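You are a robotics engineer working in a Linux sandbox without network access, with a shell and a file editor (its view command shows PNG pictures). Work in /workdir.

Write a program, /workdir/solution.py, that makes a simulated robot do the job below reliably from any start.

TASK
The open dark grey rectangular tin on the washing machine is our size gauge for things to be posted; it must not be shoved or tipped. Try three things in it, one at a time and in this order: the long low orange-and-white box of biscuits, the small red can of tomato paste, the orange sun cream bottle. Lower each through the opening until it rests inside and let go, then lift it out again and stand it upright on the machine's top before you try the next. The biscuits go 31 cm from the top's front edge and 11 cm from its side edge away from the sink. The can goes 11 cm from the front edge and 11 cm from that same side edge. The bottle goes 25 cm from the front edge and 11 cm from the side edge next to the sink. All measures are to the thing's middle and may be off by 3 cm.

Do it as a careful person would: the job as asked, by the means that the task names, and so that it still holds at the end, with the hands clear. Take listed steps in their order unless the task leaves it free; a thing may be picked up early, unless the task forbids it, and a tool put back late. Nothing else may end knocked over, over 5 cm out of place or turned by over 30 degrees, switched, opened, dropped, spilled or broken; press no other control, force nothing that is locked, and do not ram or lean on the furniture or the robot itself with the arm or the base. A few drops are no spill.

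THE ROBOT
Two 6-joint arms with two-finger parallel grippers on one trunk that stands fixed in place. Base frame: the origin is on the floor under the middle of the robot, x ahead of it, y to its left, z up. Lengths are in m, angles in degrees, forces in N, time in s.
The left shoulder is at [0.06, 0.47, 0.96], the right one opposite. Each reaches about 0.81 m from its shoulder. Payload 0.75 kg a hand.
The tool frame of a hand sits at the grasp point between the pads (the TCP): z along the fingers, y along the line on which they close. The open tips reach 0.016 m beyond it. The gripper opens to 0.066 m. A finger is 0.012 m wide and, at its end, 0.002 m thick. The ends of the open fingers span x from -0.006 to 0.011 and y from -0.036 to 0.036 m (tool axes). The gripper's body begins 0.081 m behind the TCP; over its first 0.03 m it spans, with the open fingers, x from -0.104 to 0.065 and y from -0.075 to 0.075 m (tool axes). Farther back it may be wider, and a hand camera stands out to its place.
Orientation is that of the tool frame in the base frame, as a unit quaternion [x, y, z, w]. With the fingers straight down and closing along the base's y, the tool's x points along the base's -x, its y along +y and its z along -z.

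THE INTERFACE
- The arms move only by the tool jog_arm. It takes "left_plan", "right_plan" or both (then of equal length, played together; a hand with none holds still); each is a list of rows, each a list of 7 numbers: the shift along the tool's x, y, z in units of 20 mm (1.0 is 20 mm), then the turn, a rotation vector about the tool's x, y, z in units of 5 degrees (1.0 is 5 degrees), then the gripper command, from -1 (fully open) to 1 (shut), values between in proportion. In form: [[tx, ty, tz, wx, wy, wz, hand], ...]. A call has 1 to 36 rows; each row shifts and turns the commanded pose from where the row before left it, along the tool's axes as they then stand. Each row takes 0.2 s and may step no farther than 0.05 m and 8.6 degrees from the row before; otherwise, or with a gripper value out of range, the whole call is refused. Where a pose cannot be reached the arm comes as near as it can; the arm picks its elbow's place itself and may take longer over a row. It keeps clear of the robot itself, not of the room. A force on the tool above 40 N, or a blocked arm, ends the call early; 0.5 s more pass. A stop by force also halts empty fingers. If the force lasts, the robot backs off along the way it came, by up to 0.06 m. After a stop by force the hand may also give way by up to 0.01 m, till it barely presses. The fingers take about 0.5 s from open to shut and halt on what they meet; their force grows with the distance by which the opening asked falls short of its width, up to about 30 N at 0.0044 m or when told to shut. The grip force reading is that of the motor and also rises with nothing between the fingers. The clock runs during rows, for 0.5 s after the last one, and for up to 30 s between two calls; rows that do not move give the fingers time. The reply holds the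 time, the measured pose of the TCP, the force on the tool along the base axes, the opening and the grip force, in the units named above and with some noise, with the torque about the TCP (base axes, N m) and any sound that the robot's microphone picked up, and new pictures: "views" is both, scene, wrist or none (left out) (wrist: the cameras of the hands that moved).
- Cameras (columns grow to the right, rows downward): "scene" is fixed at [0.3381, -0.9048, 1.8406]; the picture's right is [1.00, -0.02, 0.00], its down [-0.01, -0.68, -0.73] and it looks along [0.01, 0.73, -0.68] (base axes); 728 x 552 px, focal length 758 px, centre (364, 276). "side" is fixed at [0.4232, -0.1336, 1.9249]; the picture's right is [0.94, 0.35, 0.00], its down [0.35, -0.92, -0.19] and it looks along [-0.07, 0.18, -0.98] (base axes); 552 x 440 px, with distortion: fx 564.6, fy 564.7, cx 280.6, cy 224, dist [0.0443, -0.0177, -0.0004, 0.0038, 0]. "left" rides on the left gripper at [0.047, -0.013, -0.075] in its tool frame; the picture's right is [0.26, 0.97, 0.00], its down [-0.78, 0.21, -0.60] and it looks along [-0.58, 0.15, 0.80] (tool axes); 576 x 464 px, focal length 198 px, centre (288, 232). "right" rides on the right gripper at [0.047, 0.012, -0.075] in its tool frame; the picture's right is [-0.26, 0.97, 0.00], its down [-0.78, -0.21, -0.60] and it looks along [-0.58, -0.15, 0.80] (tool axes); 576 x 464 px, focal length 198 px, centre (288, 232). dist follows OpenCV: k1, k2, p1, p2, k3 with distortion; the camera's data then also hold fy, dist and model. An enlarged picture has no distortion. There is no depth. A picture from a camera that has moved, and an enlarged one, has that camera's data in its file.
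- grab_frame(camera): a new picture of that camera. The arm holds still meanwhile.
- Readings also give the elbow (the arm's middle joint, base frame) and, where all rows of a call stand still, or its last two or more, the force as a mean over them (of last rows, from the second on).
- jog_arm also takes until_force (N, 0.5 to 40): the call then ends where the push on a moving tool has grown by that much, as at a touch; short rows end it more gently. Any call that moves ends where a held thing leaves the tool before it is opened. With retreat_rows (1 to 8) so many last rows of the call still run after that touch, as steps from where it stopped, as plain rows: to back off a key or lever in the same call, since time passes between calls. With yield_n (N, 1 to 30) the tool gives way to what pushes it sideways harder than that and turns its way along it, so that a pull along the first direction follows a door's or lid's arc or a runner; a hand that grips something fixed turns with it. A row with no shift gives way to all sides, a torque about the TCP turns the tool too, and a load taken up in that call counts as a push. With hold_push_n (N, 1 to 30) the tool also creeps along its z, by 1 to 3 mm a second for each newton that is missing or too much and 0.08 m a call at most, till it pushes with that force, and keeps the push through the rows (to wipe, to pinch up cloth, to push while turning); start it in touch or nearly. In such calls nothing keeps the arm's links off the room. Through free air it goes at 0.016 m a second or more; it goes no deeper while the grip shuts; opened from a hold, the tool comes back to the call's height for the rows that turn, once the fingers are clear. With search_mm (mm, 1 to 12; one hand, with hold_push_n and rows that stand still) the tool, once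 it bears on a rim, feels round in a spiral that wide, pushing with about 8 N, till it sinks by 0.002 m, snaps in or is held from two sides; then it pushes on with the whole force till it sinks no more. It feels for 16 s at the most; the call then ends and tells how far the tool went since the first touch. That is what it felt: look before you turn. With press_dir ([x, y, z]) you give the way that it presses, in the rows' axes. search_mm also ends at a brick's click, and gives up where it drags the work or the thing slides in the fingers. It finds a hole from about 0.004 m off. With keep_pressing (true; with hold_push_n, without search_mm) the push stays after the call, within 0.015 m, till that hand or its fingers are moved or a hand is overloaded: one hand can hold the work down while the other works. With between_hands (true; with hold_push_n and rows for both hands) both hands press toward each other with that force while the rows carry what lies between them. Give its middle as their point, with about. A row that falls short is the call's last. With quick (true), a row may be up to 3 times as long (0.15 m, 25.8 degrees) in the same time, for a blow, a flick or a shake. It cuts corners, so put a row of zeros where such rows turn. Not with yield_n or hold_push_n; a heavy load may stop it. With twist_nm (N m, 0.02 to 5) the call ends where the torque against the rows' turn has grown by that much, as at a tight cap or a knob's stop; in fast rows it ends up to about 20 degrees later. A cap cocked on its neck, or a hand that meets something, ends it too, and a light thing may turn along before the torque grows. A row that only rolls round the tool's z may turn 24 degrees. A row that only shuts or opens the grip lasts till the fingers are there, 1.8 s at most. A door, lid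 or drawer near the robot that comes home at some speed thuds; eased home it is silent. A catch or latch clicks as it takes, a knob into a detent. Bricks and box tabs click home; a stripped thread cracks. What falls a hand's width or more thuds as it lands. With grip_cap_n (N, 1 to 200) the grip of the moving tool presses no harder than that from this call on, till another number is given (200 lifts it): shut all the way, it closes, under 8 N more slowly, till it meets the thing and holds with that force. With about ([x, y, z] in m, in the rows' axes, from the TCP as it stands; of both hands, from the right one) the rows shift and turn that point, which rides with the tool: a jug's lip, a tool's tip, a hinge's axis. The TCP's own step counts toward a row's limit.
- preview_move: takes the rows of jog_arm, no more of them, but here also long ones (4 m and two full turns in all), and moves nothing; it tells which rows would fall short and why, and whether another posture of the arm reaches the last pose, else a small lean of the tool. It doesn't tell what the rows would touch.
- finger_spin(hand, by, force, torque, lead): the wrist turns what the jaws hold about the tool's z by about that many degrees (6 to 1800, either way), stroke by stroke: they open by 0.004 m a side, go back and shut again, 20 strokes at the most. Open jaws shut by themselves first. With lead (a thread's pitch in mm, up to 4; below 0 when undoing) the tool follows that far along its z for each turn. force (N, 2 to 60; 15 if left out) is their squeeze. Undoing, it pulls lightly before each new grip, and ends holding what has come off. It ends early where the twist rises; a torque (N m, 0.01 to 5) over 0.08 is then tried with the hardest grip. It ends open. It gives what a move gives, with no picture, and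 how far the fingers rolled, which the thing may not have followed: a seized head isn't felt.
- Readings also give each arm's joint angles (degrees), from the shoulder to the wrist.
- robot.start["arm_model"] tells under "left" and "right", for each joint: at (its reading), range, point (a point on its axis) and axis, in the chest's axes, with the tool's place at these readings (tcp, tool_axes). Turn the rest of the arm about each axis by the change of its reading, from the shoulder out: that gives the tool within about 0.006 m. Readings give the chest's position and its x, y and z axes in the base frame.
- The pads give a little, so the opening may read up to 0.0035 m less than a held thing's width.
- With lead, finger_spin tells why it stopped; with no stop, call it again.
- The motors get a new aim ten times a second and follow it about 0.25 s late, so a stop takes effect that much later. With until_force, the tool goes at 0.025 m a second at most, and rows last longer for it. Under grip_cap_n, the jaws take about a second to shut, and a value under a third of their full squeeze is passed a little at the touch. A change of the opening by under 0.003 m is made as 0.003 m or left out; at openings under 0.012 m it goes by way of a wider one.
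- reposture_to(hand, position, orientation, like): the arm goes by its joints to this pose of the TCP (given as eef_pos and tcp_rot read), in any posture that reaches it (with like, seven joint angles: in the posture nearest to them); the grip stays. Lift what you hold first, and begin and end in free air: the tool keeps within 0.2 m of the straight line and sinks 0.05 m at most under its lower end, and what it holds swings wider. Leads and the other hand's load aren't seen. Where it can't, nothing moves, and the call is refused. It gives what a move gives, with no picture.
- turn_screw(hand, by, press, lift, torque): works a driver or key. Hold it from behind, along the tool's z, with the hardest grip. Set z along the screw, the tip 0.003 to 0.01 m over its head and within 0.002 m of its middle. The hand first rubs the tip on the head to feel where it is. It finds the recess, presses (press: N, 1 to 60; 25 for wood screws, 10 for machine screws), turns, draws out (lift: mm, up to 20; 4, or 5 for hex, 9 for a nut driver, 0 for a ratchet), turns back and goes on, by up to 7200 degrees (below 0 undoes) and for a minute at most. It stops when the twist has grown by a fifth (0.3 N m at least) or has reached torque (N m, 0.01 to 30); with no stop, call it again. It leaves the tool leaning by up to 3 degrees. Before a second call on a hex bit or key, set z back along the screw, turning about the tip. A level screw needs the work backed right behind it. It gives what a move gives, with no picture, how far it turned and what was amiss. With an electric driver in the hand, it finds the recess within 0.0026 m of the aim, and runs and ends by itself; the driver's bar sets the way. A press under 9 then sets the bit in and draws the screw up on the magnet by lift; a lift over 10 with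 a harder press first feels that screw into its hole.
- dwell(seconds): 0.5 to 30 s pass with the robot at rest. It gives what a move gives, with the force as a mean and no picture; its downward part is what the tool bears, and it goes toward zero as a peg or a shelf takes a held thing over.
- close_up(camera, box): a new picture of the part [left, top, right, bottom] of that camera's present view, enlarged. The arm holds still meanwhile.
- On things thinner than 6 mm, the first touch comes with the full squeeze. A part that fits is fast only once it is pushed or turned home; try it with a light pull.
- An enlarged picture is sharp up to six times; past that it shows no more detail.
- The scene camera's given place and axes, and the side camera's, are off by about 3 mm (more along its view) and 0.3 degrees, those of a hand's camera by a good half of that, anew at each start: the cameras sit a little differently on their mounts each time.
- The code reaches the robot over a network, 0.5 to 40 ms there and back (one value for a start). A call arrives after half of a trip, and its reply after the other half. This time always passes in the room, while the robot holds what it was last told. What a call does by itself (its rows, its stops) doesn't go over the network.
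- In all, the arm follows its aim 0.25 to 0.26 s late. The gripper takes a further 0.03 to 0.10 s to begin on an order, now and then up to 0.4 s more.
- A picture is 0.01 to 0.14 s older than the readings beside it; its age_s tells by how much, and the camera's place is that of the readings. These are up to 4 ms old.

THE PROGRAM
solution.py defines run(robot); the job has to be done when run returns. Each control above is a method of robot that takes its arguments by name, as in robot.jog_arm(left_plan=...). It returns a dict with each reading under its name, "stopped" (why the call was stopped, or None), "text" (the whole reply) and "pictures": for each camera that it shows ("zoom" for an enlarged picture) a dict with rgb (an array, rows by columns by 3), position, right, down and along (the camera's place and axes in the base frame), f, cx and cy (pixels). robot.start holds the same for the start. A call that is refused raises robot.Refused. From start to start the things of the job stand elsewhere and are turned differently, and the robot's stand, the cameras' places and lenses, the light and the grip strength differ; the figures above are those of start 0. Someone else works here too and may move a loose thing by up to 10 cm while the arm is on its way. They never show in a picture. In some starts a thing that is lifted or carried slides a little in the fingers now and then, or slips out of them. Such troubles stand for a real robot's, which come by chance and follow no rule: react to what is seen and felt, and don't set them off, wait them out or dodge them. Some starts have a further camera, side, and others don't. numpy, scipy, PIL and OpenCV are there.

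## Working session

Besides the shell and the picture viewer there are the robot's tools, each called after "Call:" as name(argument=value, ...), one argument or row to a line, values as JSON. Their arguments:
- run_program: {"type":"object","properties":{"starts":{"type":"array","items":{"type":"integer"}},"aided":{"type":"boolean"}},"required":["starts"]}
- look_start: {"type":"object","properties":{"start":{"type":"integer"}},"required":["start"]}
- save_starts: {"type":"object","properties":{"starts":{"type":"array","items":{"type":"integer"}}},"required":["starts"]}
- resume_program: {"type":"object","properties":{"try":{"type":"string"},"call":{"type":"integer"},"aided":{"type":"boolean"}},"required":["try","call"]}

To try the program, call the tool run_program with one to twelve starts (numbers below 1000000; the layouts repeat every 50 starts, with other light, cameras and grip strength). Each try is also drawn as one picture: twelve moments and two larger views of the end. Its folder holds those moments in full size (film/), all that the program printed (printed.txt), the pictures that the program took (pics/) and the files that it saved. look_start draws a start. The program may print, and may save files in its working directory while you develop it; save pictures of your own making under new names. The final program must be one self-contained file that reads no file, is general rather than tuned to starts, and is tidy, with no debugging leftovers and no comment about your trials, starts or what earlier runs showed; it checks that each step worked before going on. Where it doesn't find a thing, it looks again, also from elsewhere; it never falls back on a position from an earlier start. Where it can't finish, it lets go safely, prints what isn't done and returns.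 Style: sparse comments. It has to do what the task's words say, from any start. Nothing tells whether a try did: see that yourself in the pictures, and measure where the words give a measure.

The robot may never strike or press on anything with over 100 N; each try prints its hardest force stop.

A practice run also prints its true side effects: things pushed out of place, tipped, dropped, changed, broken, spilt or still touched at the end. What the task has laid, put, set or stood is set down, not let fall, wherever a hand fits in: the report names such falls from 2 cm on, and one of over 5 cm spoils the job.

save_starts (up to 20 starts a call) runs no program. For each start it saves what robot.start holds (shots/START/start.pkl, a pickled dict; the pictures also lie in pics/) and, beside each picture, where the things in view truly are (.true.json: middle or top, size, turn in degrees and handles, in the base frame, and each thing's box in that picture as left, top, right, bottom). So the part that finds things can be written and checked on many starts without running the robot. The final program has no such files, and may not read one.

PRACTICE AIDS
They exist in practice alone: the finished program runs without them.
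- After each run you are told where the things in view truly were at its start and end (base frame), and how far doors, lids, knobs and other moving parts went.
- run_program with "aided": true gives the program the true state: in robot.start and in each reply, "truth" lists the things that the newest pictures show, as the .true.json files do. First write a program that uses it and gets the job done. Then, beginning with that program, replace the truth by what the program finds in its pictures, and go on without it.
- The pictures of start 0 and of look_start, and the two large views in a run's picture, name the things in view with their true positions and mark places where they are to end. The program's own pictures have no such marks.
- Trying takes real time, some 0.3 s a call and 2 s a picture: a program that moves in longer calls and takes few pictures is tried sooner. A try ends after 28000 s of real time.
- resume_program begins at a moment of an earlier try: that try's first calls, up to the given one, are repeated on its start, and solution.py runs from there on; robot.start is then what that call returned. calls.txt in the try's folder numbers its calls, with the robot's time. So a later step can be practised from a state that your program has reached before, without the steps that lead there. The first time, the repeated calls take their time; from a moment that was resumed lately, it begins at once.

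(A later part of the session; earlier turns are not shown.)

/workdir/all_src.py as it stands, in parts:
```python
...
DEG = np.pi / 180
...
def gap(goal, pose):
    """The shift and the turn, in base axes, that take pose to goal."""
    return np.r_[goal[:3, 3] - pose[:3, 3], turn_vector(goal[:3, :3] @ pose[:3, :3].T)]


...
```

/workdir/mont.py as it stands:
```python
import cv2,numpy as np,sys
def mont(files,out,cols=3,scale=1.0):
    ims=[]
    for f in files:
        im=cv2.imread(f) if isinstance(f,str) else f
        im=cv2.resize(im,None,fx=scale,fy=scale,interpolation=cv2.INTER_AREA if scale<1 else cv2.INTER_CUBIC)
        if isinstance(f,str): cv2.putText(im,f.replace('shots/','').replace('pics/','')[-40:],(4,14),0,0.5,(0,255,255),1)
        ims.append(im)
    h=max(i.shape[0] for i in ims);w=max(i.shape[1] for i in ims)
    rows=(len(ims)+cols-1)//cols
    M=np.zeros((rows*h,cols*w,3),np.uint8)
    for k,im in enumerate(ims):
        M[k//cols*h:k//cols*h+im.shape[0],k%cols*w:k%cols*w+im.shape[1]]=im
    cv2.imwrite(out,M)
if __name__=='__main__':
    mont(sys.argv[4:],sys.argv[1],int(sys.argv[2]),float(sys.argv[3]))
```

Call:
run_program(
  starts=[0,3],
)

```text
start 0: the program ran to its end; ended at 104 s after 117 calls; force stops 0; side effects: none; picture: runs/006_start0/film.png
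truly, at the start (base frame, m): box of biscuits middle [0.48, 0.264, 0.857], turned -90.0 degrees; dark box top [0.355, 0.076, 0.824], turned 178.0 degrees; washer top top [0.504, 0.074, 0.82], turned 180.0 degrees; tin middle [0.505, -0.171, 0.855], turned 127.0 degrees; sun cream bottle middle [0.406, -0.148, 0.895], turned -48.0 degrees; biscuit tin middle [0.355, 0.076, 0.87], turned 178.0 degrees; washing machine soap drawer middle [0.323, 0.252, 0.714], slid to 0.0 (shut 0.0, open 0.15); washing machine no-spin key middle [0.258, -0.094, 0.695], slid to -0.0 (shut 0.0, open 0.003); washing machine start key middle [0.258, -0.13, 0.695], slid to -0.0 (shut 0.0, open 0.003); washing machine cold wash key middle [0.258, -0.058, 0.695], slid to -0.0 (shut 0.0, open 0.003); washing machine programme dial middle [0.248, 0.059, 0.724], turned to 0.0 degrees (shut 0.0, open 315.0); washing machine power key middle [0.258, -0.166, 0.695], slid to -0.0 (shut 0.0, open 0.003); box of cocoa middle [0.68, 0.07, 0.877], turned 180.0 degrees; drinking water tap lever middle [0.535, -0.42, 0.926], turned to 0.0 degrees (shut 0.0, open 80.0)
truly, at the end (base frame, m): box of biscuits middle [0.48, 0.264, 0.857], turned -90.0 degrees; dark box top [0.355, 0.076, 0.824], turned 178.0 degrees; washer top top [0.504, 0.074, 0.82], turned 180.0 degrees; tin middle [0.505, -0.171, 0.855], turned 127.0 degrees; sun cream bottle middle [0.406, -0.148, 0.895], turned -48.0 degrees; drinking water tap lever middle [0.535, -0.42, 0.926], turned to 0.0 degrees (shut 0.0, open 80.0)
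truly, parts that move: washing machine soap drawer slides from 0 (shut) to 150 (open) mm: 0 at the start, 0 to 0 on the way, 0 at the end; washing machine no-spin key slides from 0 (shut) to 3 (open) mm: -0 at the start, -0 to -0 on the way, -0 at the end; washing machine start key slides from 0 (shut) to 3 (open) mm: -0 at the start, -0 to -0 on the way, -0 at the end; washing machine cold wash key slides from 0 (shut) to 3 (open) mm: -0 at the start, -0 to -0 on the way, -0 at the end; washing machine programme dial turns from 0 (shut) to 315 (open) degrees: 0 at the start, 0 to 0 on the way, 0 at the end; washing machine power key slides from 0 (shut) to 3 (open) mm: -0 at the start, -0 to -0 on the way, -0 at the end; drinking water tap lever turns from 0 (shut) to 80 (open) degrees: 0 at the start, 0 to 0 on the way, 0 at the end

start 3: the program ran to its end; ended at 105 s after 117 calls; force stops 0; side effects: none; picture: runs/006_start3/film.png
truly, at the start (base frame, m): box of biscuits middle [0.469, 0.282, 0.857], turned -90.0 degrees; dark box top [0.413, 0.047, 0.824], turned -33.0 degrees; washer top top [0.504, 0.074, 0.82], turned -180.0 degrees; tin middle [0.55, -0.175, 0.855], turned 83.0 degrees; sun cream bottle middle [0.286, -0.143, 0.895], turned -110.0 degrees; biscuit tin middle [0.413, 0.047, 0.87], turned -33.0 degrees; washing machine programme dial middle [0.248, 0.059, 0.724], turned to 0.0 degrees (shut 0.0, open 315.0); washing machine soap drawer middle [0.323, 0.252, 0.714], slid to 0.0 (shut 0.0, open 0.15); washing machine cold wash key middle [0.258, -0.058, 0.695], slid to -0.0 (shut 0.0, open 0.003); box of cocoa middle [0.66, 0.07, 0.877], turned -180.0 degrees
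truly, at the end (base frame, m): box of biscuits middle [0.469, 0.282, 0.857], turned -90.0 degrees; dark box top [0.413, 0.047, 0.824], turned -33.0 degrees; washer top top [0.504, 0.074, 0.82], turned -180.0 degrees; tin middle [0.55, -0.175, 0.855], turned 83.0 degrees; sun cream bottle middle [0.286, -0.143, 0.895], turned -110.0 degrees; drinking water tap lever middle [0.535, -0.42, 0.926], turned to 0.0 degrees (shut 0.0, open 80.0)
truly, parts that move: washing machine programme dial turns from 0 (shut) to 315 (open) degrees: 0 at the start, 0 to 0 on the way, 0 at the end; washing machine soap drawer slides from 0 (shut) to 150 (open) mm: 0 at the start, 0 to 0 on the way, 0 at the end; washing machine cold wash key slides from 0 (shut) to 3 (open) mm: -0 at the start, -0 to -0 on the way, -0 at the end; drinking water tap lever turns from 0 (shut) to 80 (open) degrees: 0 at the start, 0 to 0 on the way, 0 at the end
```

```bash
cd /workdir; python3 - <<'E'
from dev import *
for s in (0,3):
    log=pickle.load(open(f'runs/006_start{s}/log.pkl','rb'))
    for i,(h,tag,qc,qm,F,t,T,R,jr) in enumerate(log):
        k=(i-1)%58
        if s==0 and h=='left' and 20<=i<39 or (k<57 and (k%19 in (0,4,12,18))): print(s,h[0],tag[0],np.round(qc/DEG,1) if tag!='sweep' else '',np.round((qc-qm)/DEG,2),np.round(gap(R,T)[:3]*1000,1),F)
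E
```

```text
0 l f [-45.6  70.6  64.6   0.   96.    0. ] [-0.15 -0.62 -0.35 -0.32 -0.4   0.28] [-1.1  4.2  2.5] [-10.8, 12.1, -8.7]
0 l s  [ 0.15  1.46 -0.33  0.05 -0.17  0.15] [  0.8  -2.4 -11.8] [1.3, -2.3, -4.7]
0 l s  [-0.03 -0.77  0.36 -0.48 -0.29  0.09] [0.7 2.1 7.2] [2.3, -1.4, 6.4]
0 l s  [-0.08  1.44 -0.33  0.14  0.02 -0.13] [  1.7  -1.6 -11.7] [1.2, -1.9, -6.9]
0 l f [-45.6  37.9  22.1  -0.  105.8   0. ] [-0.08 -1.97 -3.43 -0.42  1.54 -0.12] [-1.5  4.6  0.8] [-18.8, 19.5, -11.7]
0 l s  [-0.04 -0.46 -0.79  0.12  0.22  0.31] [-1.   1.   0.2] [-21.3, 21.0, -12.3]
0 l s  [-0.07  0.21 -0.79  0.2   0.28  0.  ] [-0.2  0.1 -5.9] [0.2, -0.9, -0.1]
0 l s  [ 0.07  0.82 -0.25 -0.04 -0.14  0.05] [-0.1 -0.6 -8.7] [-13.6, 12.1, -10.8]
0 l s  [ 0.17  1.3  -0.58 -0.12  0.14  0.2 ] [  0.4  -2.  -14.9] [2.4, -2.8, -2.3]
0 l s  [-0.1   0.87 -0.09 -0.26 -0.32 -0.34] [ 1.3  1.2 -8.4] [-11.7, 11.3, -10.8]
0 l s  [-0.    0.02 -0.02 -0.3  -0.12 -0.35] [ 0.4  1.  -0.3] [-18.3, 18.3, -11.0]
0 l s  [-0.16 -0.41  0.33 -0.49 -0.34 -0.14] [1.4 3.  5.4] [4.1, -3.7, 7.6]
0 l s  [-0.23 -0.39  0.35 -0.23 -0.22 -0.24] [1.7 2.4 5.4] [3.6, -3.2, 8.0]
0 l s  [-0.02  0.52  1.43 -0.5  -1.08 -0.21] [1.3 1.4 2.4] [-15.0, 15.8, -6.5]
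0 l s  [-0.17  0.43  1.7  -0.36 -0.73 -0.55] [3.1 0.7 4.6] [4.8, -3.9, 7.1]
0 l s  [-0.02  0.63  2.22 -0.48 -1.44 -0.09] [1.8 0.8 5.4] [-2.1, 1.9, 3.4]
0 l s  [-0.12  0.4   1.97 -0.42 -1.09 -0.33] [2.7 0.9 6.2] [4.6, -3.7, 7.1]
0 l s  [ 0.16  1.13  1.52 -0.25 -1.01  0.24] [ 0.2 -1.1 -2.8] [-15.5, 16.8, -9.0]
0 l s  [ 0.26  1.93  2.32 -0.22 -1.54  0.49] [-0.2 -2.3 -6.2] [-13.8, 14.8, -9.3]
0 l s  [ 0.16  2.19  1.36 -0.06 -0.9   0.08] [  0.5  -2.3 -13.5] [-0.5, 1.3, -6.7]
0 l s  [ 0.27  2.25  0.56 -0.18 -0.26  0.29] [  0.5  -3.3 -18. ] [20.2, -22.2, 8.2]
0 l s  [ 0.23  2.03  0.33  0.1  -0.15  0.33] [  0.1  -3.6 -17.2] [22.8, -24.4, 9.4]
0 l s  [ 0.3   1.8  -0.42 -0.06  0.28  0.46] [  0.   -3.7 -18.7] [18.4, -19.5, 6.1]
0 l f [-45.6  41.8  28.4  -0.   73.3   0. ] [-0.11  2.45  1.24 -0.27 -1.34 -0.3 ] [  3.   -0.  -20.4] [20.7, -21.3, 7.4]
0 l s  [-0.01  2.55  0.18  0.2  -0.27  0.08] [  3.2  -4.  -26.7] [-0.3, -0.1, -8.6]
0 l s  [-0.03 -0.11  0.75 -0.36 -0.69 -0.19] [0.7 1.4 5.2] [0.1, 1.4, 4.1]
0 l s  [ 0.17  1.38 -1.31 -0.01  0.39  0.22] [ -0.2  -2.4 -23.1] [12.7, -14.4, 3.6]
0 r f [45.6 70.6 64.6 -0.  96.  -0. ] [ 0.46 -1.36 -1.75 -0.49  0.72 -0.15] [-2.8 -5.   0.3] [-11.1, -12.1, -9.6]
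0 r s  [ 0.34  1.19 -0.48 -0.28  0.    0.33] [  2.2   0.3 -10.7] [-0.9, -1.2, -9.3]
0 r s  [-0.03 -0.8   0.19 -0.41  0.21 -0.03] [-1.1  1.2  6.5] [1.7, 4.3, 7.4]
0 r s  [ 0.52  1.19 -0.67 -0.18  0.33  0.72] [  3.5  -0.6 -11.7] [-0.5, -1.5, -9.3]
0 r f [ 45.6  37.9  22.1   0.  105.8  -0. ] [ 0.09  0.13  0.96 -0.64 -0.83 -0.31] [-1.5  0.4  3.7] [-21.1, -20.7, -12.2]
0 r s  [ 0.01  1.31 -0.59 -0.16  0.41 -0.08] [  1.5   2.2 -15. ] [24.3, 26.1, 12.8]
0 r s  [ 0.08 -0.23  0.96 -0.58 -0.53 -0.15] [-0.6  1.1  7. ] [4.8, 4.9, 7.6]
0 r s  [ 0.26  2.36  0.65 -0.02 -0.52  0.41] [  3.6   0.3 -18.5] [-1.7, -2.4, -10.7]
0 r f [45.6 41.7 28.4  0.  73.4 -0. ] [-0.02  3.2   2.56 -0.53 -1.66  0.07] [  1.9   4.8 -20.2] [26.3, 27.5, 11.0]
0 r s  [ 0.13  2.25  0.67 -0.18 -0.47  0.09] [  3.7   2.8 -20.5] [16.9, 17.1, 6.3]
0 r s  [-0.14  0.47  1.65 -0.52 -1.37 -0.46] [-2.2  2.3  3.9] [-22.3, -21.3, -10.8]
0 r s  [ 0.35  1.59 -0.64 -0.19  0.08  0.35] [  3.8  -0.6 -21.4] [-3.9, -4.5, -10.1]
3 l f [-45.6  70.6  64.6  -0.   96.    0. ] [ 0.2  -0.41  0.49  0.08 -0.49  0.16] [-2.  -0.3  5.4] [-0.1, -1.7, 5.1]
3 l s  [ 0.21  1.4  -0.24  0.11 -0.17  0.01] [  0.4  -2.9 -10.9] [-2.2, 1.6, -9.7]
3 l s  [-0.08 -0.79  0.21 -0.28 -0.07 -0.06] [0.6 1.7 6.6] [2.5, -1.5, 6.5]
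3 l s  [ 0.04  1.25 -0.47  0.29 -0.09 -0.1 ] [ -0.1  -1.8 -11.1] [-1.5, 1.8, -9.7]
3 l f [-45.6  37.9  22.1   0.  105.8   0. ] [-0.19 -0.37 -0.19 -0.22 -0.27 -0.29] [0.5 3.  2.5] [-21.2, 23.1, -12.3]
3 l s  [ 0.11  2.46  0.69  0.03 -0.65  0.03] [  1.3  -2.9 -19.2] [-0.9, 0.7, -8.5]
3 l s  [-0.06  0.01  1.46 -0.3  -0.92  0.01] [1.4 0.9 7.3] [5.6, -4.8, 6.9]
3 l s  [ 0.1   2.49  1.04  0.29 -0.72  0.3 ] [  0.7  -3.4 -17.8] [8.4, -10.6, -0.9]
3 l f [-45.6  41.8  28.4  -0.   73.4   0. ] [-0.09  2.43  1.56 -0.31 -1.53  0.1 ] [  2.9  -0.1 -18.3] [26.1, -26.1, 10.5]
3 l s  [ 0.17  2.33  0.25  0.11 -0.45  0.09] [  1.5  -4.5 -24.1] [-3.6, 3.3, -9.8]
3 l s  [-0.18 -0.44  0.4  -0.07 -0.31 -0.31] [1.3 1.9 7.1] [5.3, -5.6, 8.6]
3 l s  [ 0.11  2.68  0.76  0.2  -0.91  0.28] [  1.2  -3.8 -25.3] [-3.0, 2.8, -9.7]
3 r f [45.6 70.6 64.6  0.  96.  -0. ] [ 0.68 -1.21 -1.06 -0.73 -0.1   0.18] [-2.7 -5.8  2.9] [-11.2, -13.0, -9.1]
3 r s  [ 0.49  0.89 -1.07 -0.34  0.44  0.23] [  2.3  -0.8 -11.7] [1.3, 0.8, -7.9]
3 r s  [ 0.26 -0.93  0.17 -0.59 -0.06  0.25] [-1.  -0.7  7.3] [2.9, 2.6, 7.4]
3 r s  [ 0.49  0.9  -1.02 -0.44  0.37  0.77] [  1.7  -0.9 -11.5] [3.5, 1.4, -5.2]
3 r f [ 45.6  37.9  22.1   0.  105.8  -0. ] [ 0.13 -1.58 -2.24 -0.83  1.12 -0.15] [-3.1 -0.8  3.3] [-22.7, -22.7, -14.0]
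3 r s  [ 0.41  1.59 -0.56 -0.3   0.07  0.27] [  3.4  -0.5 -17.4] [10.9, 9.8, 2.2]
3 r s  [-0.07 -0.68  0.16 -0.59 -0.17 -0.2 ] [-2.3  1.4  7.1] [-10.1, -10.6, -3.1]
3 r s  [ 0.33  1.98 -0.51 -0.38  0.04  0.13] [  2.6   0.1 -20.8] [-2.5, -2.5, -9.6]
3 r f [45.6 41.7 28.4  0.  73.4 -0. ] [-0.04  1.71  0.35 -0.53 -0.77 -0.16] [ -0.9   2.3 -17.4] [17.2, 20.0, 7.7]
3 r s  [ 0.36  1.37 -0.82 -0.31  0.31  0.13] [  4.    0.1 -19.8] [18.1, 18.7, 6.3]
3 r s  [-0.17 -0.84  0.07 -0.25 -0.17 -0.54] [-2.8  1.   9.4] [1.0, 2.0, 4.8]
3 r s  [ 0.27  2.1   0.14 -0.27 -0.53  0.22] [  3.3   0.5 -22.6] [-3.0, -4.1, -11.0]
```

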